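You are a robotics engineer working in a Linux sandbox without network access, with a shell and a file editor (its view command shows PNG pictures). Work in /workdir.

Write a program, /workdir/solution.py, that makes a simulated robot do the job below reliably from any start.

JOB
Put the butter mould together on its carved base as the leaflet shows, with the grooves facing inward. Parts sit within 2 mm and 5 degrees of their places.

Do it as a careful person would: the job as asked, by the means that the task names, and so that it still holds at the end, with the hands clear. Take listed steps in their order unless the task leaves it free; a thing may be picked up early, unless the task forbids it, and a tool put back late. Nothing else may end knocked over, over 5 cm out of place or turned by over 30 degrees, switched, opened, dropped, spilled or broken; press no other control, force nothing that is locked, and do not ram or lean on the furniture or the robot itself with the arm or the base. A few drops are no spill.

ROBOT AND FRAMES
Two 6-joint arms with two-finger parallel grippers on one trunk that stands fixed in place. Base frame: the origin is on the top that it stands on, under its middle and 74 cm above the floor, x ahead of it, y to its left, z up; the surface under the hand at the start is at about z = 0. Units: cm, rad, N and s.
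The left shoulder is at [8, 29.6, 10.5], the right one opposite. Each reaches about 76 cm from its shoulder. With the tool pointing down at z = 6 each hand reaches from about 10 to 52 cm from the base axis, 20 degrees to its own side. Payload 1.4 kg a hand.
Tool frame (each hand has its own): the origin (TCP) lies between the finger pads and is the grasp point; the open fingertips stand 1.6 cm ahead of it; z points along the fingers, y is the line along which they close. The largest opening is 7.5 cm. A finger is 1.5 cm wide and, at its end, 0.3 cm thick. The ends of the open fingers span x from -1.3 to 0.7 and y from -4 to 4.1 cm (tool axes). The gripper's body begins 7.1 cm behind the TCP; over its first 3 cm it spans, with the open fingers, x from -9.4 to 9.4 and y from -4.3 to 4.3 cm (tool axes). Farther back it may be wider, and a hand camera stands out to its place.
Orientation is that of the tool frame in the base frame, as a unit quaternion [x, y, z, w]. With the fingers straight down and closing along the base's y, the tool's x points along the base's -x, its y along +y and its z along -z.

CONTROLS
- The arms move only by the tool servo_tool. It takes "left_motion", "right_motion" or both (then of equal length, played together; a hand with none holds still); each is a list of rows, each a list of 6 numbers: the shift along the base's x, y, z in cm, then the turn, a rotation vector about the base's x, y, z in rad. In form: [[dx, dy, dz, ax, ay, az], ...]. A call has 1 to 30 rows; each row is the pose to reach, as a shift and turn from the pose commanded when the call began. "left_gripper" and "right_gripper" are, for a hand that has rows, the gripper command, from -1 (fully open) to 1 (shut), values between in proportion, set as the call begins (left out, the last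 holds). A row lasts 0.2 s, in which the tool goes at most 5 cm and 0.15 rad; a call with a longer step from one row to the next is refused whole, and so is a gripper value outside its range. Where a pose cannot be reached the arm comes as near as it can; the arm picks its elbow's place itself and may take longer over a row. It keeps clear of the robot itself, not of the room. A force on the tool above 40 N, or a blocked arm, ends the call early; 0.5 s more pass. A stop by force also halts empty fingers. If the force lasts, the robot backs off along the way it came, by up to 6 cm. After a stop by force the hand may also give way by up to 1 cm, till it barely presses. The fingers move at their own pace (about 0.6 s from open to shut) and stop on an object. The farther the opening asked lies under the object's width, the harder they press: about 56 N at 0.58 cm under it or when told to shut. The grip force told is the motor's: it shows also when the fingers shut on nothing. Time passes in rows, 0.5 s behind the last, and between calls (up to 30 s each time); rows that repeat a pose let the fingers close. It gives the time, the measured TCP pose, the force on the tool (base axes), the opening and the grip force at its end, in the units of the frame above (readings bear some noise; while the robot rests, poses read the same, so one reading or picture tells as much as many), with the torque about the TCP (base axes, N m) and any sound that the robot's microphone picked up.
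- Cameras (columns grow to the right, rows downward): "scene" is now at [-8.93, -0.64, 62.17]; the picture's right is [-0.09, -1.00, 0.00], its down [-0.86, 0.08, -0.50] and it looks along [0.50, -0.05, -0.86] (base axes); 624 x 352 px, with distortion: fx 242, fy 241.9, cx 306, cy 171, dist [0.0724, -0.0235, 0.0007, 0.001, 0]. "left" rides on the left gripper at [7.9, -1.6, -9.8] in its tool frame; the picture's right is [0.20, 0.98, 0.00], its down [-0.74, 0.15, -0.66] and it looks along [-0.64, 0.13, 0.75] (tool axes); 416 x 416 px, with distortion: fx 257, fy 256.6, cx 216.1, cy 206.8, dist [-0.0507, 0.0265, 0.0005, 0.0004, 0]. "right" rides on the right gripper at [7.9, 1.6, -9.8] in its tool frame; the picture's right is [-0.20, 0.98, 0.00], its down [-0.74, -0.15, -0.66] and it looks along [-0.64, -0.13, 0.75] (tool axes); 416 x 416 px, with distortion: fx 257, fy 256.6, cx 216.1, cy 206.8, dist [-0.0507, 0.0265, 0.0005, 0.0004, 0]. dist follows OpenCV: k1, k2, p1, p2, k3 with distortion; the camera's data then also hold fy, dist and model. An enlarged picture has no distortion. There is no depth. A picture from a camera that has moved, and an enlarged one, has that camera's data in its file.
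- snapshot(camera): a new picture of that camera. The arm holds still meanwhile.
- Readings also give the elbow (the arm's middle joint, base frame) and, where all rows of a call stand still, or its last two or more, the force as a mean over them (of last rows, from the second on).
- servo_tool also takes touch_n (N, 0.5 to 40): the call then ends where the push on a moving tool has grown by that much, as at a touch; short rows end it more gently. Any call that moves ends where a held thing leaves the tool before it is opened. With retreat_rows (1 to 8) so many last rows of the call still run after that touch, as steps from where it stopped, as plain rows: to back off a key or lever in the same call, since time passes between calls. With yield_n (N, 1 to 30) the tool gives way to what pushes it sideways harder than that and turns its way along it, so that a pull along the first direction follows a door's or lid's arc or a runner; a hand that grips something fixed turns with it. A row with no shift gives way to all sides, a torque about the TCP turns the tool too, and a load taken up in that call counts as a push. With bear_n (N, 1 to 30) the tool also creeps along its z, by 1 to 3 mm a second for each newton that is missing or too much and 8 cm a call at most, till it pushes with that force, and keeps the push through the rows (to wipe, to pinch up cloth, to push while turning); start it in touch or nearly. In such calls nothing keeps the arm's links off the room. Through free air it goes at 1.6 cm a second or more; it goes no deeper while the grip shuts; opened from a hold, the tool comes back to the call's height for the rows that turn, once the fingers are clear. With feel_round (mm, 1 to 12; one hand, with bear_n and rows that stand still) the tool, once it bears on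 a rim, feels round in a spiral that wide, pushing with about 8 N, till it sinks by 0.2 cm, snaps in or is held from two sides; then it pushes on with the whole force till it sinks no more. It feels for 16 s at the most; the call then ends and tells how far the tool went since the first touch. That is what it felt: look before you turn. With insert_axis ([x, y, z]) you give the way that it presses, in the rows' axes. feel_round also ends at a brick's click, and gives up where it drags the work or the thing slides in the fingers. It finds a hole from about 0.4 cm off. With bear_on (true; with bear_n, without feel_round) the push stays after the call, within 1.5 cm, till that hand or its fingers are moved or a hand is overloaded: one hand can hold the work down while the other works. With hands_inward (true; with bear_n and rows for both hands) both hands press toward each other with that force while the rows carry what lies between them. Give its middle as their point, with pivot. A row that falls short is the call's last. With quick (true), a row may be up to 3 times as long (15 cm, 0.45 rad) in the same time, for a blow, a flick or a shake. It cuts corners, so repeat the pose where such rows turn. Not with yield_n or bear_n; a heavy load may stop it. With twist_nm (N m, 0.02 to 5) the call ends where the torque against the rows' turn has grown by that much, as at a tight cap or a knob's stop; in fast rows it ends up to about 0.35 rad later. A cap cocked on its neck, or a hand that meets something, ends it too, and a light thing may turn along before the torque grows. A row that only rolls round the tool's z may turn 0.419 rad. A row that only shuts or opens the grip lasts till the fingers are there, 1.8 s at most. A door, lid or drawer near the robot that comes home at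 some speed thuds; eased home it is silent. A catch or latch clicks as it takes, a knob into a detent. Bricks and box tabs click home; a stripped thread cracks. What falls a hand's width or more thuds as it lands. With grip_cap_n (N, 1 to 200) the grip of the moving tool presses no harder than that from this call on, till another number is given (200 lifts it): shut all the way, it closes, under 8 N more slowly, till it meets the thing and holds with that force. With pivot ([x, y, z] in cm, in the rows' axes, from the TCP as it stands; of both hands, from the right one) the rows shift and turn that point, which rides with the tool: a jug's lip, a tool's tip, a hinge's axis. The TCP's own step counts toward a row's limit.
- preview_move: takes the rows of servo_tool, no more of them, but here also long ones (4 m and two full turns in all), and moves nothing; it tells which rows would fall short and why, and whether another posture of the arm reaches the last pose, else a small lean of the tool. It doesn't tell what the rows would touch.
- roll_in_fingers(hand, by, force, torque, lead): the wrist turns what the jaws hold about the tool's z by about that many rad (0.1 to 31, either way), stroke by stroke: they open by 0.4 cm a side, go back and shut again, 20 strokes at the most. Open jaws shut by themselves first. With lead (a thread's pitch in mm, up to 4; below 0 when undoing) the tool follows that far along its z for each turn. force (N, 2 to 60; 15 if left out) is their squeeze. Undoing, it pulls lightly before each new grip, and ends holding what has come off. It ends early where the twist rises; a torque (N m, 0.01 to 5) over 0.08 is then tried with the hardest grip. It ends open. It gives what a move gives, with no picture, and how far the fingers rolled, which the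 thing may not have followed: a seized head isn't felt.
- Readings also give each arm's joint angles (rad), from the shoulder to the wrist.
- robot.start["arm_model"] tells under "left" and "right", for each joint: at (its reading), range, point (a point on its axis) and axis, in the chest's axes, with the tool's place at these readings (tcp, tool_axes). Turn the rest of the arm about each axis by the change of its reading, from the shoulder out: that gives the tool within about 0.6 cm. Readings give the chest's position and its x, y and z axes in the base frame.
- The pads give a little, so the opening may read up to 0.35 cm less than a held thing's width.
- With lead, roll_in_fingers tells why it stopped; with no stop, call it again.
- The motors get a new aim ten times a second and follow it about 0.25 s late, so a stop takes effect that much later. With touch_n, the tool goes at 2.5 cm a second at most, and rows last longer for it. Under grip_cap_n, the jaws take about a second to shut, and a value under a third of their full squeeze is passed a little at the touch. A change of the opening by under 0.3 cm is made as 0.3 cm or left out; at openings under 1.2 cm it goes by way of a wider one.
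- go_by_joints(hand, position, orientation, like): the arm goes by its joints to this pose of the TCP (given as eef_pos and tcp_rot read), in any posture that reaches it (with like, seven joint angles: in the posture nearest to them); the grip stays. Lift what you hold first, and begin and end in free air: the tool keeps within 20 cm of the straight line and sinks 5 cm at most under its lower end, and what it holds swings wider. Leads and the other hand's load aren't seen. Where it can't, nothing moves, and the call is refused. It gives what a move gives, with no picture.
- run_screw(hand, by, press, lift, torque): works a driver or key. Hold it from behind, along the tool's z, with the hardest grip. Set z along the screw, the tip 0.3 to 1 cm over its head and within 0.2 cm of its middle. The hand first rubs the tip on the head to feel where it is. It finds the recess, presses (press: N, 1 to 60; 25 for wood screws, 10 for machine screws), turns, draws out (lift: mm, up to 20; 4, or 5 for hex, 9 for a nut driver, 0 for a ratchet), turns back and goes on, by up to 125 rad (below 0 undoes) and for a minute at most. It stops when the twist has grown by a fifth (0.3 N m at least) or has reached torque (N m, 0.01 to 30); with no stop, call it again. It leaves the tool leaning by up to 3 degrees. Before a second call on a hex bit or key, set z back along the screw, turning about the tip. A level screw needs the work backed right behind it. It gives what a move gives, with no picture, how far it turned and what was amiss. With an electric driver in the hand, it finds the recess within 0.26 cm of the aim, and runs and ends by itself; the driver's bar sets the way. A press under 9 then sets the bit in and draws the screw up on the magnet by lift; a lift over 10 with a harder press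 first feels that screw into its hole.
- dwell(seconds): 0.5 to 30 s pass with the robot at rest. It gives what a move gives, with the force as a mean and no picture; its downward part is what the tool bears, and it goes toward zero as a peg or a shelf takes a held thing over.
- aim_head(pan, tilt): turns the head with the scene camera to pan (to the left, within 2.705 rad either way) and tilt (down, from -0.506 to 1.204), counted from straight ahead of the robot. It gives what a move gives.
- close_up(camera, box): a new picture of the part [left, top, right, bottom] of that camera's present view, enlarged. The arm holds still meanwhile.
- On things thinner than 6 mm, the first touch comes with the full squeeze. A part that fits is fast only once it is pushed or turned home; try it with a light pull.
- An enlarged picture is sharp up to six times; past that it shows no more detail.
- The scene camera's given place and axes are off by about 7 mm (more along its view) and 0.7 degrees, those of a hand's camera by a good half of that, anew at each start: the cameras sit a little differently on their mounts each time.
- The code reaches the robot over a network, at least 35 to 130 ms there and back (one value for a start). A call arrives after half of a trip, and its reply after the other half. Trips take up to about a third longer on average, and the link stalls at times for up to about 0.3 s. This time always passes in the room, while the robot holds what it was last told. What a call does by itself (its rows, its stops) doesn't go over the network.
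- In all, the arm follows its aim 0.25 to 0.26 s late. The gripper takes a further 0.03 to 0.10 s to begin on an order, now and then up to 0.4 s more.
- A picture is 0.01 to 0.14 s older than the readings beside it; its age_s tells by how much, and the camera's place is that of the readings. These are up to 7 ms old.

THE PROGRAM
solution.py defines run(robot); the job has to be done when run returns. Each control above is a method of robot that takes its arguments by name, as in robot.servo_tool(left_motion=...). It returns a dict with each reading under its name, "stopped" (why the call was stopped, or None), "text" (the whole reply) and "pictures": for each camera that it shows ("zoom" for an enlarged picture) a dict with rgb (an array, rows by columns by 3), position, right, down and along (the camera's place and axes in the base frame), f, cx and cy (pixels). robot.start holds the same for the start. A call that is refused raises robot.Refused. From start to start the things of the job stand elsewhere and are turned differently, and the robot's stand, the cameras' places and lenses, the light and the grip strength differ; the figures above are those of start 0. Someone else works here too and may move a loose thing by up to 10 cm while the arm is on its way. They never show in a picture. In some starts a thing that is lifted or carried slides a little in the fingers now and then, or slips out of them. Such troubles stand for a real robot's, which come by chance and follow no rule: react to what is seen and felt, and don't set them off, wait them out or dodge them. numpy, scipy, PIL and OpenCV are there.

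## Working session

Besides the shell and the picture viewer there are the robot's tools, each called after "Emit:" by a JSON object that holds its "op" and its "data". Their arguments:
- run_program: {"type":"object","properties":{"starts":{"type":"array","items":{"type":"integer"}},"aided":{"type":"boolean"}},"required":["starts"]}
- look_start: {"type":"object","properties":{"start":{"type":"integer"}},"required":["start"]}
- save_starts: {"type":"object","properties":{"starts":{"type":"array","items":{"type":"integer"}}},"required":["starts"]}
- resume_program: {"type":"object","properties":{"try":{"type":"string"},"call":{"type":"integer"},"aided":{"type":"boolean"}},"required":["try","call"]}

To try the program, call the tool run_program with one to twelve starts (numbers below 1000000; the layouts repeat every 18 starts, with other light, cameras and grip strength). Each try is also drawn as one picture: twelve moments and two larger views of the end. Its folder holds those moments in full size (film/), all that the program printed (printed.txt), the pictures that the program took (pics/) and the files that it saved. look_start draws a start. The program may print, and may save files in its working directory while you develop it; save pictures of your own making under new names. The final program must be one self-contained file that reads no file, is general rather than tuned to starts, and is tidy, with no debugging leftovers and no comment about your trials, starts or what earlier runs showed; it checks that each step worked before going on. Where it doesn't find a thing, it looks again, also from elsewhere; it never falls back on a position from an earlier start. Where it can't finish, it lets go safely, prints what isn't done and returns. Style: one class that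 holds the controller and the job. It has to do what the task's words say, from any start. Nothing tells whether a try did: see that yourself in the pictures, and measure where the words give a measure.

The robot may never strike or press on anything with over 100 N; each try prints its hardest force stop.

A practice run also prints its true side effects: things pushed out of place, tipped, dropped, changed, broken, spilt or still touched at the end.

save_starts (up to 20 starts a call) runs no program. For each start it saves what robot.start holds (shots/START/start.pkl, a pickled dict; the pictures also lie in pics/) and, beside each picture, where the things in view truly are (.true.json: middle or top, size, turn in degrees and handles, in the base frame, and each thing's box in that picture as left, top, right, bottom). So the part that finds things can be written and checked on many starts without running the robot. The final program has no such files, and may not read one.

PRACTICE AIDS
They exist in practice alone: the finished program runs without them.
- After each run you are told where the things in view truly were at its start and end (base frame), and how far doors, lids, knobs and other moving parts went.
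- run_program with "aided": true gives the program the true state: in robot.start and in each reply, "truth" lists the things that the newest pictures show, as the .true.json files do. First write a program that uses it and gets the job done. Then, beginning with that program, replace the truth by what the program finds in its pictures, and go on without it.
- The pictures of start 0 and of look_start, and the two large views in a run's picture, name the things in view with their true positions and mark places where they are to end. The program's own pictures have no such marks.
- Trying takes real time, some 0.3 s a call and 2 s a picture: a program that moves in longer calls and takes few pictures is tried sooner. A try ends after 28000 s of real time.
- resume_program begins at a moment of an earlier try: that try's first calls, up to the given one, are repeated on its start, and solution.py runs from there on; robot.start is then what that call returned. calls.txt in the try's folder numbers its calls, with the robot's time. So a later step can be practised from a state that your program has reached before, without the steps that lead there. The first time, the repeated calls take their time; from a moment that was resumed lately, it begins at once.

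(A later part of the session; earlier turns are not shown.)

```bash
cd /workdir && cat src/c_vision.py src/f_parts.py
```

```text
# ---------------------------------------------------------------- pictures

GAMMA = 2.2
TABLE_TINT = np.array([-0.02, 0.3])


def ramp(value, low, high):
    return np.clip((value - low) / (high - low), 0, 1)


def camera_pose(picture):
    axes = np.array([picture["right"], picture["down"], picture["along"]]).T
    return pose(picture["position"], Rotation.from_matrix(axes).as_matrix())


def chroma(rgb, blur):
    smooth = cv2.GaussianBlur(rgb.astype(np.float32), (0, 0), blur) + 4
    return np.log(smooth[..., 0] / smooth[..., 1]), np.log(smooth[..., 1] / smooth[..., 2])


def table_tint(rgb, tint):
    """The chroma of the green table top in this picture, sought from a first guess."""
    samples = np.dstack(chroma(rgb, 2))[::4, ::4][rgb[::4, ::4, 1] > 40]
    samples = samples[samples[:, 1] - samples[:, 0] > 0.18]
    for radius in (0.2, 0.12, 0.08):
        close = samples[np.linalg.norm(samples - tint, axis=1) < radius]
        if len(close) > 300:
            tint = np.median(close, 0)
    return tint


def make_view(picture, carrier, mount, tint):
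    """A picture, ready for fitting. Its camera rides on carrier; tint is the table's chroma."""
    rgb = picture["rgb"].astype(np.float32)
    red, yellow = chroma(rgb, 0.8)
    red, yellow = red - tint[0], yellow - tint[1]
    wood = ramp(red + 0.25 * np.clip(yellow, 0, 0.6), 0.17, 0.33) * ramp(yellow, -0.04, 0.06)
    grey = cv2.GaussianBlur(yellow, (0, 0), 1.2) < -0.09
    linear = (rgb / 255) ** GAMMA
    warmth = linear[..., 0] - np.exp(GAMMA * tint[0]) * linear[..., 1]
    layers = np.dstack([linear.mean(2), warmth, wood, grey]).astype(np.float32)
    return Record(rgb=picture["rgb"], layers=layers, wood=wood, grey=grey, red=red, yellow=yellow,
                  carrier=carrier, mount=mount, size=np.array(rgb.shape[1::-1]),
                  focal=np.array([picture["f"], picture.get("fy", picture["f"])]),
                  centre=np.array([picture["cx"], picture["cy"]]),
                  lens=np.array(picture.get("dist", np.zeros(5)), float))


def eye(view):
    return view.carrier.pose @ view.mount


def project(view, points, frame=None):
    """Pixels and depths of points that are given in the base frame."""
    frame = eye(view) if frame is None else frame
    local = (points - frame[:3, 3]) @ frame[:3, :3]
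    flat = local[..., :2] / np.maximum(local[..., 2:], 0.5)
    if view.lens.any():
        k1, k2, p1, p2, k3 = view.lens
        x, y = flat[..., 0], flat[..., 1]
        r2 = np.minimum(x * x + y * y, 3.0)
        scale = 1 + r2 * (k1 + r2 * (k2 + r2 * k3))
        flat = np.stack([x * scale + 2 * p1 * x * y + p2 * (r2 + 2 * x * x),
                         y * scale + 2 * p2 * x * y + p1 * (r2 + 2 * y * y)], -1)
    return flat * view.focal + view.centre, local[..., 2]


def sight_lines(view, pixels):
    """Base-frame directions through the pixels, scaled to a depth of one."""
    flat = (np.asarray(pixels, float) - view.centre) / view.focal
    if view.lens.any():
        flat = cv2.undistortPoints(flat.reshape(-1, 1, 2), np.eye(3), view.lens).reshape(flat.shape)
    return np.concatenate([flat, np.ones(flat.shape[:-1] + (1,))], -1) @ eye(view)[:3, :3].T


def ground_point(view, pixels, height):
    origin, lines = eye(view)[:3, 3], sight_lines(view, pixels)
    return origin + lines * ((height - origin[2]) / np.minimum(lines[..., 2:], -0.05))


def in_frame(view, pixels, margin=0):
    return ((pixels > margin) & (pixels < view.size - 1 - margin)).all(-1)


def silhouette(view, things, scale=1.0):
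    mask = np.zeros(np.round(view.size[::-1] * scale).astype(int), np.uint8)
    frame = eye(view)
    for thing in things:
        for hull in thing.shape.hulls:
            pixels, depth = project(view, carry(thing.pose, hull), frame)
            if depth.min() > 1:
                spots = np.clip(((pixels + 0.5) * scale - 0.5) * 8, -3e4, 3e4).round().astype(np.int32)
                cv2.fillConvexPoly(mask, cv2.convexHull(spots), 1, cv2.LINE_8, 3)
    return mask


def veil(view, things, only=False):
    """Marks as hidden what lies within the things' silhouettes and looks like neither wood nor table.

    Grey counts as hidden too, unless only these things can stand in the way: then it is a pale background.
    """
    dark = view.layers[..., 0] < 0.35 * np.median(view.layers[..., 0])
    foreign = (view.wood < 0.5) & (dark | (np.hypot(view.red, view.yellow) > 0.14))
    inside = cv2.dilate(silhouette(view, things), np.ones((7, 7))) > 0
    pale = view.grey & ~inside & ~dark & only
    view.grey = view.grey | (cv2.morphologyEx((inside & foreign).astype(np.uint8), cv2.MORPH_OPEN, np.ones((3, 3))) > 0)
    view.layers[..., 3] = view.grey - 2.0 * pale
    return view


def cast(origin, lines, things, shrink=0.0):
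    """For each line: the depth at which it first meets a thing (or infinity), and a label of the face (or -1)."""
    depth, label = np.full(len(lines), np.inf), np.full(len(lines), -1)
    for index, thing in enumerate(things):
        rotation, boxes = thing.pose[:3, :3], thing.shape.boxes
        start, ways = (origin - thing.pose[:3, 3]) @ rotation, lines @ rotation
        ways = np.where(np.abs(ways) < 1e-9, 1e-9, ways)
        low, high = (thing.shape.bounds[:, None] - start) / ways
        near = np.flatnonzero(np.minimum(low, high).max(1) < np.maximum(low, high).min(1))
        if not len(near):
            continue
        ways = ways[near]
        low, high = (boxes[:, 0] + shrink - start) / ways[:, None], (boxes[:, 1] - shrink - start) / ways[:, None]
        for post in range(thing.shape.sharp, len(boxes)):
            square = (ways[:, :2] ** 2).sum(1)
            middle = -ways[:, :2] @ start[:2] / square
            half = np.maximum(middle ** 2 + ((boxes[post, 1, 0] - shrink) ** 2 - start[:2] @ start[:2]) / square, 0) ** 0.5
            low[:, post, :2], high[:, post, :2] = (middle - half)[:, None], (middle + half)[:, None]
        entries = np.minimum(low, high)
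        entry = entries.max(2)
        entry = np.where((entry < np.maximum(low, high).min(2)) & (entry > 0), entry, np.inf)
        first, rows = entry.argmin(1), np.arange(len(near))
        axis = entries[rows, first].argmax(1)
        level = boxes[first, (ways[rows, axis] < 0).astype(int), axis]
        face = np.where(first < thing.shape.sharp, axis + 3 * np.round(level * 20 + 1000).astype(int), first)
        closer = entry[rows, first] < depth[near]
        depth[near[closer]], label[near[closer]] = entry[rows, first][closer], index * 10000 + face[closer]
    return depth, label


def edges_from(origin, thing):
    """The thing's creases, and the lines where its round posts turn away from the origin."""
    place = carry(inverse(thing.pose), origin)
    edges = list(thing.shape.edges)
    for low, high in thing.shape.boxes[thing.shape.sharp:]:
        angle = np.arccos(min(high[0] / norm(place[:2]), 1))
        for side in (angle, -angle):
            foot = turn(Z * side) @ unit(place * (1, 1, 0)) * high[0]
            edges.append([foot + Z * (low[2] + 0.4), foot + Z * (high[2] - 0.4)])
    return np.array(edges)


def outline(view, things, spacing, only=None):
    """Points along the visible edges of the things (or of only one), with what lies to either side of them."""
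    frame = eye(view)
    local, points, ways, owners, lines = [], [], [], [], []
    for index, thing in enumerate(things):
        if only is not None and thing is not only:
            continue
        edges = edges_from(frame[:3, 3], thing)
        pixels, depth = project(view, carry(thing.pose, edges), frame)
        length = np.linalg.norm(pixels[:, 1] - pixels[:, 0], axis=1)
        counts = np.where(depth.max(1) > 2, np.clip(length / spacing, np.minimum(length / 4, 4), 150), 0).astype(int)
        line = np.repeat(np.arange(len(edges)), counts)
        share = (np.arange(len(line)) - (np.cumsum(counts) - counts)[line] + 1) / (counts[line] + 1)
        span = edges[line, 1] - edges[line, 0]
        local.append(edges[line, 0] + span * share[:, None])
        points.append(carry(thing.pose, local[-1]))
        ways.append(unit(span) @ thing.pose[:3, :3].T)
        owners.append(np.full(len(line), index))
        lines.append(line)
    local, points, ways, owners, lines = map(np.concatenate, (local, points, ways, owners, lines))
    pixels, depth = project(view, points, frame)
    keep = np.flatnonzero(in_frame(view, pixels, 4) & (depth > 2))
    keep = keep[cast(frame[:3, 3], points[keep] - frame[:3, 3], things, 0.003)[0] > 0.999]
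    local, points, ways, owners, lines, pixels = (a[keep] for a in (local, points, ways, owners, lines, pixels))
    along = unit(project(view, points + 0.01 * ways, frame)[0] - pixels)
    across = along[:, ::-1] * [1, -1]
    probes = pixels[:, None] + across[:, None] * np.array([-6, -3, -0.6, 0.6, 3, 6])[:, None]
    label = np.zeros((0, 6), int)
    if len(pixels):
        label = cast(frame[:3, 3], sight_lines(view, probes.reshape(-1, 2)), things)[1].reshape(-1, 6)
    rim = (label[:, 1:3] < 0).all(1).astype(int) - (label[:, 3:5] < 0).all(1)
    wide = (label[:, 1] == label[:, 2]) & (label[:, 3] == label[:, 4])
    alone = wide & (label[:, 0] == label[:, 2]) & (label[:, 3] == label[:, 5])
    usable = (label[:, 2] != label[:, 3]) & ((rim != 0) | wide)
    bias = np.where(alone, 0.15, np.where(rim != 0, 0.9, 0.4))
    bias = np.hypot(bias, np.where(points[:, 2] < 0.12, 0.1, 0.025) * view.focal[0] / depth[keep])
    return Record(view=view, local=local[usable], owners=owners[usable], lines=lines[usable], pixels=pixels[usable],
                  along=along[usable], across=across[usable], rim=rim[usable], bias=bias[usable])


def find_edges(marks, reach):
    """Adds to each outline point the three clearest edges within reach pixels across it."""
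    step = 0.5 if reach < 7 else 1.0
    offsets = np.arange(-reach - 3, reach + 3.01, step)
    slides = np.linspace(-3, 3, 5)
    grid = (marks.pixels[:, None, None] + marks.across[:, None, None] * offsets[:, None]
            + marks.along[:, None, None] * slides[:, None, None]).reshape(len(marks.pixels), -1, 2).astype(np.float32)
    profile = cv2.remap(marks.view.layers, grid[..., 0], grid[..., 1], cv2.INTER_LINEAR,
                        borderMode=cv2.BORDER_REPLICATE).reshape(len(grid), len(slides), -1, 4).mean(1)
    light, warmth, wood, grey = (np.ascontiguousarray(profile[..., k]) for k in range(4))
    taps = np.arange(-3, 3.01, step)
    slope = taps * np.exp(-taps ** 2 / 1.6)
    slope = (slope / slope[slope > 0].sum())[None].astype(np.float32)
    box = np.full((1, len(taps)), 1 / len(taps), np.float32)
    level = GAMMA * (cv2.filter2D(light, -1, box) ** (1 / GAMMA) + 0.06) ** GAMMA
    woody, hidden = cv2.filter2D(wood, -1, box), cv2.filter2D(np.maximum(grey, 0), -1, box) > 0.12
    rim, brightening = marks.rim[:, None], cv2.filter2D(light, -1, slope)
    outward = np.where(cv2.filter2D(grey, -1, box) < -0.12, -brightening, 2 * cv2.filter2D(warmth, -1, slope))
    change = np.where(rim != 0, rim * outward, np.abs(brightening))
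    trust = np.where(rim != 0, ramp(rim * cv2.filter2D(wood, -1, slope), 0.03, 0.25), ramp(woody, 0.4, 0.7))
    inner = np.abs(offsets[1:-1]) <= reach
    left, mid, right = change[:, :-2], change[:, 1:-1], change[:, 2:]
    strength = ramp(mid / level[:, 1:-1], 0.02, 0.16) * trust[:, 1:-1]
    strength *= (mid > left) & (mid >= right) & inner & ~hidden[:, 1:-1]
    place = offsets[1:-1] + step * 0.5 * (right - left) / np.maximum(2 * mid - left - right, 1e-6)
    best = np.argsort(-strength, 1)[:, :3]
    marks.strength = np.take_along_axis(strength, best, 1)
    marks.offsets = np.where(marks.strength > 0, np.take_along_axis(place, best, 1), 1e3)
    middle = len(offsets) // 2
    marks.open = ~hidden[:, middle] & (level[:, middle] > 0.3 * np.median(level))
    return marks


# ---------------------------------------------------------------- fitting

def link(child, parent, expected, spread, about=(0, 0, 0), axes=None):
    """The belief that child sits at expected in parent's frame (in the base frame, for None).

    spread is a 6 x 6 covariance or six standard deviations, for shifts of the child's point about
    and turns round it. It counts in the given axes of the parent's frame.
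    """
    spread = np.asarray(spread, float)
    weight = np.diag(1 / spread) if spread.ndim == 1 else np.linalg.inv(np.linalg.cholesky(spread))
    if axes is not None:
        weight = weight @ np.kron(np.eye(2), axes.T)
    return Record(child=child, parent=parent, expected=expected, weight=weight @ lever(expected[:3, :3] @ about))


def link_terms(links, slots):
    size = 6 * len(slots)
    matrix, vector = np.eye(size) * 1e-6, np.zeros(size)
    for bond in links:
        parent = np.eye(4) if bond.parent is None else bond.parent.pose
        goal = parent @ bond.expected
        weight = bond.weight @ np.kron(np.eye(2), parent[:3, :3].T)
        slope = np.zeros((6, size))
        if id(bond.child) in slots:
            slope[:, slots[id(bond.child)]] = weight
        if id(bond.parent) in slots:
            slope[:, slots[id(bond.parent)]] = -weight @ lever(goal[:3, 3] - parent[:3, 3])
        error = weight @ gap(bond.child.pose, goal)
        matrix += slope.T @ slope
        vector -= slope.T @ error
        bond.strain = norm(error)
    return matrix, vector


def edge_terms(marks, things, slots, slack):
    """Normal equations of one picture; edges more than about slack pixels off count little."""
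    view, frame = marks.view, eye(marks.view)
    frames = np.array([thing.pose for thing in things])[marks.owners]
    points = np.einsum("nij,nj->ni", frames[:, :3, :3], marks.local) + frames[:, :3, 3]
    pixels, depth = project(view, points, frame)
    misses = marks.offsets - ((pixels - marks.pixels) * marks.across).sum(1)[:, None]
    merit = marks.strength / (1 + (misses / slack) ** 2) ** 2
    rows, pick = np.arange(len(points)), merit.argmax(1)
    marks.miss, marks.merit = misses[rows, pick], merit[rows, pick]
    marks.met = marks.open & (marks.merit > 0.03) & (np.abs(marks.miss) < 1 + 2 * marks.bias)
    across = marks.across * view.focal
    flat = ((points - frame[:3, 3]) @ frame[:3, :2]) / depth[:, None]
    push = np.c_[across, -(across * flat).sum(1)] / depth[:, None] @ frame[:3, :3].T
    slope = np.zeros((len(points), 6 * len(slots)))
    for index, thing in enumerate(things):
        own = marks.owners == index
        if id(thing) in slots and own.any():
            slope[own, slots[id(thing)]] = np.c_[push[own], np.cross(points[own] - thing.pose[:3, 3], push[own])]
    if id(view.carrier) in slots:
        slope[:, slots[id(view.carrier)]] -= np.c_[push, np.cross(points - view.carrier.pose[:3, 3], push)]
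    _, group, members = np.unique(marks.owners * 1000 + marks.lines, return_inverse=True, return_counts=True)
    scatter = np.where(marks.rim != 0, 0.08, 0.3) * slack ** 2 + 0.1
    weight = marks.merit / (scatter + 0.5 * marks.bias ** 2 * members[group])
    return slope.T @ (slope * weight[:, None]), slope.T @ (weight * np.where(weight > 0, marks.miss, 0))


def turn_to_match(view, things, held, limit):
    """Turns the camera's carrier by up to limit, till the things' silhouettes lie best on the wood in the picture."""
    scale = 0.25
    pad = int(limit * view.focal[0] * scale) + 1
    canvas = Record(**{**vars(view), "centre": view.centre + pad / scale, "size": view.size + 2 * pad / scale})
    evidence = np.where(view.grey | (silhouette(view, held) > 0), 0, 2 * view.wood - 1).astype(np.float32)
    evidence = cv2.resize(evidence, None, fx=scale, fy=scale, interpolation=cv2.INTER_AREA)
    score = cv2.matchTemplate(silhouette(canvas, things, scale).astype(np.float32), evidence, cv2.TM_CCORR)
    shifts = np.dstack(np.meshgrid(*(np.arange(n) - pad for n in score.shape[::-1])))
    score -= 0.1 * np.abs(score).max() * (shifts ** 2).sum(2) / pad ** 2
    x, y = shifts.reshape(-1, 2)[score.argmax()] / scale / view.focal
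    frame = eye(view)
    view.carrier.pose = swing(frame[:3, 3], frame[:3, :3] @ (-y, x, 0)) @ view.carrier.pose


def fit(views, things, links, reaches, spacing=7):
    """Moves the links' children (things and camera carriers) till the things' edges meet the pictures'."""
    slots = {id(bond.child): slice(6 * k, 6 * k + 6) for k, bond in enumerate(links)}
    for reach in reaches:
        only = links[0].child if len(links) == 1 else None
        found = [outline(view, things, spacing, only) for view in views if things]
        found = [find_edges(marks, reach) for marks in found if len(marks.pixels)]
        for slack in (0.7 * reach, 0.5 * reach, 0.35 * reach, 0.35 * reach):
            matrix, vector = link_terms(links, slots)
            for marks in found:
                more, pull = edge_terms(marks, things, slots, max(slack, 0.8))
                matrix, vector = matrix + more, vector + pull
            step = np.linalg.solve(matrix, vector)
            for bond in links:
                bond.child.pose = nudge(bond.child.pose, step[slots[id(bond.child)]])
    return Record(found=found, things=things, links=links, covariance=np.linalg.inv(matrix))


def support(result, things, views=None):
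    """How many of the things' outline points lie open in the views, and the share that met an edge."""
    chosen = np.array([any(other is thing for thing in things) for other in result.things])
    seen, weight, met = 0, 1e-9, 0.0
    for marks in result.found:
        if views is None or any(marks.view is view for view in views):
            weights = (chosen[marks.owners] & marks.open) / (0.5 + marks.bias ** 2)
            seen, weight, met = seen + np.count_nonzero(weights), weight + weights.sum(), met + weights @ marks.met
    return seen, met / weight


def doubted(result, thing, least_share, views=None):
    seen, share = support(result, [thing], views)
    return seen > 12 and share < least_share


def refind(views, things, part, trials, spread, about, reaches=(9, 5, 3, 2)):
    """Fits the part alone from each trial pose, and leaves it where it meets the most edges. Gives its support."""
    outcomes = []
    for trial in trials:
        part.pose = trial
        bond = link(part, None, trial, spread, about, trial[:3, :3])
        outcomes.append((*support(fit(views, things, [bond], reaches, 5), [part]), part.pose))
    seen, share, part.pose = max(outcomes, key=lambda outcome: min(outcome[0], 30) * (outcome[1] - 0.6))
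    return seen, share


# ---------------------------------------------------------------- finding parts

RESTS = {"base": [(0, 0, 0)],
         "side": [(0, 0, 0), (90, 0, 0), (-90, 0, 0)],
         "board": [(0, 0, 0), (0, 90, 0), (90, 0, 0)],
         "tie": [(0, 0, 0), (0, 90, 0), (0, 180, 0)],
         "plunger": [(0, 0, 0), (101, 0, 0), (0, 118, 0)]}
TIE_BAR = Z * 2.075


def vertices(kind):
    return np.concatenate(SHAPES[kind].hulls)


def middle_of(part):
    return carry(part.pose, part.shape.bounds.mean(0))


def on_table(kind, rotation, place):
    """The pose in which the part stands on the table, so turned, with its middle over the place."""
    middle = rotation @ SHAPES[kind].bounds.mean(0)
    return pose((place[0] - middle[0], place[1] - middle[1], -(vertices(kind) @ rotation[2]).min()), rotation)


def new_part(kind, frame):
    """rest is the pose expected on the table, or on the base if the part stands there; in_hand is that in the tool."""
    return Record(kind=kind, shape=SHAPES[kind], pose=frame, rest=frame, on_base=False, seat=None, in_hand=None,
                  tries=0, proofs=0)


def loaded_base(riders):
    """The shape of the base with these parts in their seats."""
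    boxes = [np.sort(carry(part.seat, box), 0) for part in riders for box in part.shape.boxes[:part.shape.sharp]]
    return shape(np.array(list(SHAPES["base"].boxes) + boxes).transpose(0, 2, 1)) if riders else SHAPES["base"]


def levelled(frame, rest):
    """The rotation of the rest pose, turned about the vertical to match the frame."""
    return turn(Z * gap(frame, rest)[5]) @ rest[:3, :3]


def table_link(part, shift, angle, rise=0.02):
    return link(part, None, part.rest, (shift, shift, rise, 0.004, 0.004, angle), part.shape.bounds.mean(0))


def wood_left(view, known):
    """Where the picture shows wood or brass that the known things don't account for."""
    covered = cv2.dilate(silhouette(view, known), np.ones((5, 5))) > 0
    return cv2.morphologyEx(((view.wood > 0.5) & ~covered).astype(np.uint8), cv2.MORPH_OPEN, np.ones((2, 2)))


def mismatch(view, part, known):
    """The area round the part, in square cm, over which its silhouette and the picture's wood or brass differ."""
    own, scale = silhouette(view, [part]), view.focal[0] / project(view, middle_of(part))[1]
    others = cv2.dilate(silhouette(view, [other for other in known if other is not part]), np.ones((7, 7)))
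    near = (cv2.dilate(own, np.ones((int(4 * scale) | 1,) * 2)) > 0) & (others == 0) & ~view.grey
    extra = view.wood * (cv2.dilate(own, np.ones((3, 3))) == 0)
    lacking = (1 - view.wood) * cv2.erode(own, np.ones((3, 3)))
    return (extra + lacking)[near].sum() / scale ** 2


def patches(view, mask, least_area):
    """The patches of the mask that cover at least that many square cm; scale is in pixels per cm."""
    joined = cv2.morphologyEx(mask.astype(np.uint8), cv2.MORPH_CLOSE, np.ones((5, 5)))
    count, labels, stats, middles = cv2.connectedComponentsWithStats(joined)
    out = []
    for label in range(1, count):
        left, top, width, height, area = stats[label]
        place = ground_point(view, middles[label], 2)
        scale = view.focal[0] / max(project(view, place)[1], 1)
        if area > least_area * scale ** 2:
            out.append(Record(place=place, box=np.array([left, top, left + width, top + height]), scale=scale,
                              mask=labels == label, area=area / scale ** 2))
    return out


def guesses(view, patch, kind, solid, rest, known):
    """The two poses in which a part of this kind, resting that way, covers the patch best."""
    scale = min(1.0, 5 / patch.scale)
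    size = tuple(np.round(view.size * scale).astype(int))
    bare = np.where((silhouette(view, known) > 0) | view.grey, 0, 1 - view.wood)
    layers = cv2.resize(np.dstack([patch.mask, bare]).astype(np.float32), size, interpolation=cv2.INTER_AREA)
    left, top, right, bottom = (patch.box * scale).astype(int) + (0, 0, 80, 80)
    layers = np.pad(layers, ((40, 40), (40, 40), (0, 0)))[top:bottom, left:right]
    found = []
    for yaw in np.arange(0, 180 if solid is SHAPES[kind] and rest == (0, 0, 0) else 360, 7.5):
        part = Record(shape=solid, pose=on_table(kind, turn(Z * yaw * DEG) @ turn(np.array(rest) * DEG), patch.place))
        mask = silhouette(view, [part], scale)
        x, y, width, height = cv2.boundingRect(mask)
        if not width or width + 4 > layers.shape[1] or height + 4 > layers.shape[0]:
            continue
        mask = np.pad(mask[y:y + height, x:x + width], 2)
        ring = cv2.dilate(mask, np.ones((5, 5))) - mask
        pattern = np.dstack([mask / mask.sum(), 0.5 * ring / ring.sum() - mask / mask.sum()]).astype(np.float32)
        _, score, _, corner = cv2.minMaxLoc(cv2.matchTemplate(layers, pattern, cv2.TM_CCORR))
        shift = (np.add(corner, (left - 38, top - 38)) - (x, y)) / scale
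        middle = middle_of(part)
        place = ground_point(view, project(view, middle)[0] + shift, middle[2])
        found.append((score, yaw, on_table(kind, part.pose[:3, :3], place)))
    found = sorted((entry for entry in found if entry[0] > 0.5), key=lambda entry: -entry[0])
    others = [entry for entry in found if 20 < (entry[1] - found[0][1]) % 180 < 160 and entry[0] > 0.85 * found[0][0]]
    return [entry[2] for entry in found[:1] + others[:1]]


def spot(view, patch, sought, known):
    """The part whose edges and outline match the patch best, or None. sought gives the shape of each kind."""
    best, most = None, 3.0
    unexplained = ~view.grey & (silhouette(view, known) == 0)
    for kind, rest in [(kind, rest) for kind in sought for rest in RESTS[kind]]:
        flips = (0, np.pi) if kind == "side" or sought[kind] is not SHAPES[kind] else (0,)
        for frame, angle in itertools.product(guesses(view, patch, kind, sought[kind], rest, known), flips):
            middle = carry(frame, sought[kind].bounds.mean(0))
            part = new_part(kind, swing(middle, Z * angle) @ frame)
            part.shape = sought[kind]
            result = fit([view], known + [part], [table_link(part, 1, 0.2, 0.6)], (8, 5, 3, 2), 4)
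            seen, part.share = support(result, [part])
            inside = (cv2.erode(silhouette(view, [part]), np.ones((3, 3))) > 0) & unexplained
            if not inside.any() or part.share < 0.5:
                continue
            brass = np.median((view.yellow - view.red)[inside]) > 0
            merit = seen * (part.share - 0.5) * 4 / patch.scale + (5 * view.wood[inside] - 4).sum() / patch.scale ** 2 / 2
            merit *= (1.0 if rest == (0, 0, 0) else 0.85) * (1.0 if brass == (kind == "tie") else 0.5)
            if merit > most:
                place = ground_point(view, project(view, middle_of(part))[0], middle[2])
                part.pose = part.rest = on_table(kind, levelled(part.pose, part.rest), place)
                best, most = part, merit
    return best
```

```bash
cd /workdir && cat src/d_arm.py src/e_room.py src/g_hand.py src/h_grips.py
```

```text
# ---------------------------------------------------------------- arms

SHOULDERS = {"left": (6, 30, 10.5), "right": (6, -30, 10.5)}
LOW = np.array([-2.55, -1.536, -1.536, -1.536, -1.536, -2.06])
HIGH = np.array([2.55, 2.06, 1.483, 1.536, 1.536, 2.06])
AXES = [2, 1, 1, 1, 2, 0]
OFFSETS = [(0, 0, 0), (2, 0, 0), (0, 0, 26.4), (24.5, 0, 6), (7.4, 0, 0), (0, 0, 0)]
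FLANGE = pose((16.63, 0, -4.4), [[0, 0, 1], [0, 1, 0], [-1, 0, 0]])
DOWN = np.diag([-1.0, 1.0, -1.0])
SWEEP = np.array([40, 40, 35, 20, 18, 9])
FULL_OPENING = 7.5
TIP = np.array([0.1, 0, 1.3])
FINGER = np.array([(-4.55, 0.11, -3.5), (-0.59, -0.09, 1.2), (0.76, -0.09, 1.2),
                   (0.76, 0.2, 1.2), (0.75, 0.67, -1.41), (0.8, 1.7, -4.0)])
FOOT = shape([(-5, 3.3, -10.3, 10.3, -10.5, -9), (-5, 5, -5, 5, -10.5, 4)])
LIMBS = {1: shape([(-4, 4, -4.5, 4.5, -3, 31)]),
         2: shape([(-4, 8, -4, 4, -4, 9.5), (6, 26, -3.2, 3.2, 2.8, 9.2)]),
         3: shape([(-3.5, 11, -3.7, 3.7, -3.5, 8)]),
         6: shape([(-7.6, -1.2, -3.2, 3.2, -19, -10), (-9.4, 0.8, -4.3, 4.3, -10, -5.6),
                   (0, 10.2, -3.3, 3.3, -12.4, -9.2)])}
PAWS = shape([(-5, 0.8, -5.5, 5.5, -5.6, 1.4)])


def chain(root, angles):
    """The frames of an arm's six links and of its tool, for any number of postures."""
    frames, frame = [], root
    for axis, offset, angle in zip(AXES, OFFSETS, np.moveaxis(np.asarray(angles, float), -1, 0)):
        joint = np.tile(pose(offset), angle.shape + (1, 1))
        a, b = (axis + 1) % 3, (axis + 2) % 3
        joint[..., a, a] = joint[..., b, b] = np.cos(angle)
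        joint[..., b, a], joint[..., a, b] = np.sin(angle), -np.sin(angle)
        frame = frame @ joint
        frames.append(frame)
    return np.stack(frames + [frame @ FLANGE], -3)


def posture(root, tools):
    """The joint angles that bring the tool to the poses; NaN where the arm is too short."""
    wrist = inverse(root) @ tools @ inverse(FLANGE)
    x, y, z = np.moveaxis(wrist[..., :3, 3], -1, 0)
    yaw = np.arctan2(y, x)
    cos, sin = np.cos(yaw)[..., None], np.sin(yaw)[..., None]
    outward = cos * wrist[..., 0, :3] + sin * wrist[..., 1, :3]
    sideways = cos * wrist[..., 1, :3] - sin * wrist[..., 0, :3]
    pitch = np.arctan2(-wrist[..., 2, 0], outward[..., 0])
    reach, rise = np.hypot(x, y) - 2 - 7.4 * np.cos(pitch), z + 7.4 * np.sin(pitch)
    span = np.hypot(reach, rise)
    with np.errstate(invalid="ignore"):
        upper = np.arctan2(rise, reach) + np.arccos((26.4 ** 2 + span ** 2 - 24.5 ** 2 - 6 ** 2) / (52.8 * span))
    fore = np.arctan2(6, 24.5) - np.arctan2(rise - 26.4 * np.sin(upper), reach - 26.4 * np.cos(upper))
    return np.stack([yaw, np.pi / 2 - upper, fore + upper - np.pi / 2, pitch - fore,
                     np.arcsin(np.clip(sideways[..., 0], -1, 1)),
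                     np.arctan2(-sideways[..., 2], sideways[..., 1])], -1)


def leeway(angles):
    """How far the postures stay from the joints' limits and from a stretched elbow."""
    free = np.minimum(angles - LOW, HIGH - angles).min(-1)
    return np.nan_to_num(np.minimum(free, (angles[..., 2] + 1.2) / 2), nan=-1.0)


def balls(solid, margin):
    """Spheres (x, y, z, radius) that fill the solid's boxes and mark their corners."""
    out = []
    for box in solid.boxes:
        radius = (box[1] - box[0]).min() / 2
        counts = np.ceil((box[1] - box[0]) / max(2 * radius, 1.5) + 0.5).astype(int)
        lines = [np.unique(np.linspace(a + radius, b - radius, n).round(3)) for a, b, n in zip(*box, counts)]
        out += [(*centre, radius + margin) for centre in itertools.product(*lines)]
        out += [(*corner, margin / 2) for corner in corners(box)]
    return np.array(out)


def finger_balls(opening):
    levels = [(TIP[2], -0.65, 0.3, 0.02), (0.5, -1.2, 0.42, 0.1), (-0.4, -2, 0.55, 0.2), (-1.4, -2.8, 0.75, 0.3),
              (-2.7, -3.9, 1.25, 0.4), (-4, -5, 1.8, 0.5), (-5.6, -9.3, 2.3, 0.5)]
    out = []
    for (z, back, thickness, margin), side in itertools.product(levels, (1, -1)):
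        for x in np.linspace(back, 0.8, min(5, int(2.5 - back))):
            out.append((x, side * (opening / 2 + thickness), z, margin))
            if z > -2:
                out.append((x, side * opening / 2, z, min(margin, 0.15)))
    return np.array(out)


LIMB_BALLS = {index: balls(solid, 1.0) for index, solid in LIMBS.items()}


def box_distance(points, boxes):
    beyond = np.maximum(boxes[..., 0, :] - points, points - boxes[..., 1, :])
    return np.sqrt((np.maximum(beyond, 0) ** 2).sum(-1)) + np.minimum(beyond.max(-1), 0)


def clearance(frames, spheres, things, floor=-np.inf):
    """For each frame, the free distance (up to 5 cm) between the spheres that it carries and the things."""
    points = spheres[:, :3] @ frames[:, :3, :3].transpose(0, 2, 1) + frames[:, None, :3, 3]
    radii = spheres[:, 3]
    least = np.minimum((points[..., 2] - radii).min(1) - floor, 5.0)
    middle = spheres[:, :3].mean(0)
    extent = (np.linalg.norm(spheres[:, :3] - middle, axis=1) + radii).max()
    middles = frames[:, :3, :3] @ middle + frames[:, :3, 3]
    for thing in things:
        into = inverse(thing.pose)
        near = np.flatnonzero(box_distance(carry(into, middles), thing.shape.bounds) - extent < least)
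        if len(near):
            local = carry(into, points[near])
            free = box_distance(local, thing.shape.bounds) - radii
            rows, columns = np.nonzero(free < least[near, None])
            free[rows, columns] = box_distance(local[rows, columns, None], thing.shape.boxes).min(1) - radii[columns]
            least[near] = np.minimum(least[near], free.min(1))
    return least


# ---------------------------------------------------------------- the room

CELL = 0.5
MAP_CORNER = np.array([-30.0, -90.0])
MAP_SIZE = (300, 360)
POLE = [block(np.eye(4), (-5, 4.5, -4.8, 4.8, 0, 9)),
        block(pose((0, 0, 5), turn(Y * -0.3)), (-3.5, 3.5, -3.5, 3.5, 0, 70))]


def map_layers(view, robot):
    """Seen from above: where the picture shows the table, something pale, the floor, or anything else."""
    cells = np.stack(np.meshgrid(*map(np.arange, MAP_SIZE), [0]), -1)[:, :, 0] * CELL + np.r_[MAP_CORNER, 0]
    pixels, depth = project(view, cells)
    shown = cv2.dilate(silhouette(view, robot), np.ones((7, 7))) == 0
    table = np.hypot(view.red, view.yellow) < 0.11
    pale = ~table & (view.red < 0.25) & (view.yellow < 0)
    floor = view.red - view.yellow > 0.36
    classes = np.dstack([table, pale, floor, ~table]) & shown[..., None]
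    pixels = pixels.astype(np.float32)
    layers = cv2.remap(classes.astype(np.float32), pixels[..., 0], pixels[..., 1], cv2.INTER_LINEAR)
    return (layers > 0.5) & (depth > 20)[..., None]


def cell_place(cells):
    return np.asarray(cells, float) * CELL + MAP_CORNER


def disc(radius):
    size = 2 * round(radius / CELL) + 1
    return cv2.getStructuringElement(cv2.MORPH_ELLIPSE, (size, size))


def table_outline(layers):
    """The table's corners, in map cells."""
    table = cv2.morphologyEx(layers[..., 0].astype(np.uint8), cv2.MORPH_OPEN, disc(1))
    _, labels, stats, _ = cv2.connectedComponentsWithStats(table)
    large = 1 + np.flatnonzero(stats[1:, cv2.CC_STAT_AREA] * CELL ** 2 > 40)
    if not len(large):
        raise RuntimeError("the table is not in view")
    return cv2.approxPolyDP(cv2.convexHull(cv2.findNonZero(np.isin(labels, large).astype(np.uint8))), 4, True)[:, 0]


def find_walls(layers, rim):
    """A wall stands on each edge of the table behind which there is something pale and no floor."""
    walls = []
    for start, end in zip(rim, np.roll(rim, -1, 0)):
        along = unit(end - start)
        outward = np.array([along[1], -along[0]])
        probes = (np.linspace(start, end, 60) + outward * 3 / CELL).astype(int)
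        probes = probes[((probes >= 0) & (probes < MAP_SIZE)).all(1)]
        _, pale, floor, _ = layers[probes[:, 1], probes[:, 0]].sum(0) * norm(end - start) * CELL / 60
        if pale > 10 and floor < 0.1 * pale:
            frame = flat_pose(*cell_place((start + end) / 2), 0, np.arctan2(outward[1], outward[0]))
            walls.append(block(frame, (-1.5, 50, -100, 100, -50, 150)))
    return walls


def find_leaflet(layers, inside):
    """The leaflet, from its foot: a straight pale edge of 42 cm with table before and beside it."""
    pale = layers[..., 1] & (cv2.erode(inside, disc(4)) > 0)
    evidence = pale.astype(np.float32) - layers[..., 0]
    x, y = np.meshgrid(*[np.arange(-48, 49) * CELL] * 2)
    best = (0, None)
    for yaw in np.arange(-180, 180, 2) * DEG:
        along, behind = x * np.cos(yaw) + y * np.sin(yaw), y * np.cos(yaw) - x * np.sin(yaw)
        face = (np.abs(along) < 21) & (behind > 0) & (behind < 1.5)
        around = (np.abs(along) < 23) & (behind > -1.5) & (behind < np.where(np.abs(along) < 21, 0, 1))
        pattern = np.where(face, 1 / face.sum(), -0.3 * around / around.sum()).astype(np.float32)
        _, score, _, cell = cv2.minMaxLoc(cv2.matchTemplate(evidence, pattern, cv2.TM_CCORR))
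        if score > best[0]:
            best = (score, flat_pose(*cell_place(np.add(cell, 48)), 0, yaw))
    if best[0] < 0.7:
        return []
    return [block(best[1] @ pose(rotation=turn(X * -27 * DEG)), (-22, 22, -1, 25, -12, 31))]


# ---------------------------------------------------------------- hand cameras

def finger_outline(opening):
    """Points on the rims of both fingers, and the way along the rim that has the finger on its right."""
    shares = (np.linspace(0.08, 0.8, 14), np.linspace(0.3, 0.7, 3), [0.5], np.linspace(0.1, 0.85, 8),
              np.linspace(0.2, 0.8, 8))
    spans = np.diff(FINGER, axis=0)
    points = np.array([start + span * s for start, span, own in zip(FINGER, spans, shares) for s in own])
    ways = np.repeat(spans, [len(own) for own in shares], 0)
    points = points + Y * opening / 2
    return np.r_[points, points * (1, -1, 1)], np.r_[ways, ways * (-1, 1, -1)]


def hand_shape(opening):
    finger = np.r_[FINGER, corners(np.array([(-9.3, 0, -7), (0.8, 2.3, -5.6)]))] + Y * opening / 2
    return Record(hulls=[finger, finger * (1, -1, 1), corners(np.array([(-9.4, -5, -9), (1, 5, -6)]))])


def true_mount(picture, mount, opening):
    """Where a hand's camera truly sits, from the dark fingers in its picture; and the share of rim that fits."""
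    view = make_view(picture, Record(pose=np.eye(4)), mount, TABLE_TINT)
    light = cv2.GaussianBlur(view.layers[..., 0], (0, 0), 0.5)
    points, ways = finger_outline(opening)
    spread, step = np.repeat([0.4, 0.005], 3), np.zeros(6)
    taps = np.arange(-3, 3.01, 0.5)
    slope = (taps * np.exp(-taps ** 2 / 1.6) / 1.55)[None]
    rows = np.arange(len(points))
    for reach in (18, 12, 7, 4, 2.5, 2):
        pixels = project(view, points, nudge(mount, step * spread))[0]
        across = unit(project(view, points + 0.01 * ways, nudge(mount, step * spread))[0] - pixels)[:, ::-1] * (1, -1)
        offsets = np.arange(-reach - 3, reach + 3.01, 0.5)
        grid = (pixels[:, None] + across[:, None] * offsets[:, None]).astype(np.float32)
        profile = cv2.remap(light, grid[..., 0], grid[..., 1], cv2.INTER_LINEAR, borderMode=cv2.BORDER_REPLICATE)
        rise = cv2.filter2D(profile, -1, slope)
        contrast = (rise / (cv2.blur(profile, (13, 1)) + 0.004))[:, 6:-6]
        near = contrast.argmax(1)[:, None] + np.arange(3, 10)
        weights = np.maximum(rise[rows[:, None], near], 1e-6) ** 4
        edges = pixels + across * ((weights * offsets[near]).sum(1) / weights.sum(1))[:, None]
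        clear = ramp(contrast.max(1), 0.1, 0.4)

        def misses(guess):
            return ((project(view, points, nudge(mount, guess * spread))[0] - edges) * across).sum(1)

        step = least_squares(lambda guess: np.r_[np.arctan(misses(guess) / (0.3 * reach)) * clear * 1.5, guess], step).x
    return nudge(mount, step * spread), float(np.mean((np.abs(misses(step)) < 0.8) & (clear > 0.5)))


# ---------------------------------------------------------------- grips and seats

PAD = TIP - Z * 0.5
SPARE = 2.0
HOVER = 3.5
RIM = 7.6
HOLDS = {"base": [(Y, 5.84, (0, 0, z), 0) for z in (2.1, 2.3)],
         "side": [(Y, 1.4, (x, 0, 5), abs(x) / 3.5) for x in (-3.5, 0, 3.5)]
         + [(Z, 6.2, (x, 0, 3.1), 2) for x in (-4, 4)],
         "board": [(X, 0.8, (0, y, 4.4), abs(y) / 1.5) for y in (-1.5, 0, 1.5)]
         + [(Z, 5.4, (0, y, 2.7), 2) for y in (-2.3, 2.3)] + [(Y, 6.9, (0, 0, 4.2), 4)],
         "tie": [(X, 1.1, (0, 0, z), 0) for z in (2.2, 2.4, 2.6)] + [(X, 1.1, (0, y, 1.9), 1) for y in (-3.8, 0, 3.8)]
         + [(Z, 1.2, (0, y, 2), 2) for y in (-3, 0, 3)],
         "plunger": [(turn(Z * a * DEG) @ X, 3.0, (0, 0, 7.1), 0) for a in range(0, 180, 20)]
         + [(Z, 1.25, (x, y, 0.62), 3) for x in (-4.4, 4.4) for y in (-2, 2)]}
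SEATS = {"side": [flat_pose(0, -3.7, 1.4, 0), flat_pose(0, 3.7, 1.4, np.pi)],
         "board": [pose((5.8, 0, 2.2)), pose((-5.8, 0, 2.2))],
         "tie": [pose((7.4, 0, 5.8)), pose((-7.4, 0, 5.8))],
         "plunger": [pose((0, 0, 2.2))]}
DEPTHS = {"base": 1.5, "side": 0.8, "board": 5.4, "tie": 1.4, "plunger": 5.4}
CLEAN_FIT = {"side": 0.72, "board": 0.72, "tie": 0.88, "plunger": 0.62}
TIPPED = {"side": Y * 90 * DEG, "board": X * 90 * DEG, "tie": X * 90 * DEG, "plunger": X * 101 * DEG}
TWISTS = (0, 20, -20, 40, -40, 55, -55)
HALF_TURN = flat_pose(0, 0, 0, np.pi)


def opening_for(width):
    return np.minimum(width + np.where(width < 5, SPARE, 1.15), FULL_OPENING)


def sunk(frames, thin, half):
    """The tool poses, shifted across a flat part till the fingertips are all but level with its far face."""
    tips = finger_balls(0)
    tips = tips[tips[:, 2] > 0]
    down = np.sign(frames[:, :3, 2] @ thin + 1e-6)[:, None] * thin
    return np.array([pose(way * (half - 0.05 - (carry(frame, tips[:, :3]) @ way + tips[:, 3]).max())) @ frame
                     for frame, way in zip(frames, down)])


def grips_of(kind):
    """Tool poses in the part's frame, from all round each hold (closing axis, width, pads' place, cost)."""
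    tools, widths, costs = [], [], []
    part = Record(pose=np.eye(4), shape=SHAPES[kind])
    pad = np.array([(x, 0, z, 1) for x in np.linspace(-0.55, 0.7, 6) for z in TIP[2] - np.arange(0.05, 1.2, 0.1)])
    size = part.shape.bounds[1] - part.shape.bounds[0]
    for closing, width, place, cost in HOLDS[kind]:
        ways = [turn(closing * a * DEG) @ (Y if closing[2] else Z) for a in np.arange(0, 360, 7.5)]
        frames = np.array([pose(place, np.c_[np.cross(y, z), y, z]) @ pose(-PAD)
                           for z in ways for y in (closing, -closing)])
        if size.min() < 2 and not closing[size.argmin()]:
            frames = sunk(frames, np.eye(3)[size.argmin()], size.min() / 2)
        spheres = np.r_[LIMB_BALLS[6], finger_balls(opening_for(width))]
        touching = (box_distance((pad @ frames.transpose(0, 2, 1))[..., None, :3], part.shape.boxes).min(2) < 0).mean(1)
        usable = (clearance(frames, spheres, [part]) > 0) & (touching > (0.27 if cost < 2 else 0.15))
        tools += list(frames[usable])
        widths += [width] * usable.sum()
        costs += list(cost + 0.5 * (1 - touching[usable]))
    tools = np.array(tools)
    return Record(tools=tools, pads=(tools @ pose(PAD))[:, :3, 3], widths=np.array(widths), costs=np.array(costs))


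GRIPS = {kind: grips_of(kind) for kind in HOLDS}


def present_grip(part):
    return Record(tools=inverse(part.in_hand)[None], widths=np.array([part.width]), costs=np.zeros(1))


def backed_off(tools, distance):
    """The tool poses, drawn back and up in the plane of the fingers."""
    closing = tools[..., :3, 1]
    out = tools.copy()
    out[..., :3, 3] += distance * unit(Z - tools[..., :3, 2] - closing[..., 2:] * closing)
    return out


def alike(kind, frame):
    """The poses in which a part looks the same."""
    return [frame] if kind in ("base", "side") else [frame, frame @ HALF_TURN]


def nearest(kind, seat, frame):
    return min(alike(kind, seat), key=lambda same: norm(gap(frame, same)[3:]))


def misfit(kind, frame, seat):
    """How far a part is seen from the seat, where 1 is the limit. Heights are seen less exactly than places."""
    middle = pose(SHAPES[kind].bounds.mean(0))
    error = gap(frame @ middle, nearest(kind, seat, frame) @ middle)
    return max(abs(error[0]) / 0.2, abs(error[1]) / 0.3, abs(error[2]) / 0.5, norm(error[3:]) / (5 * DEG))
```

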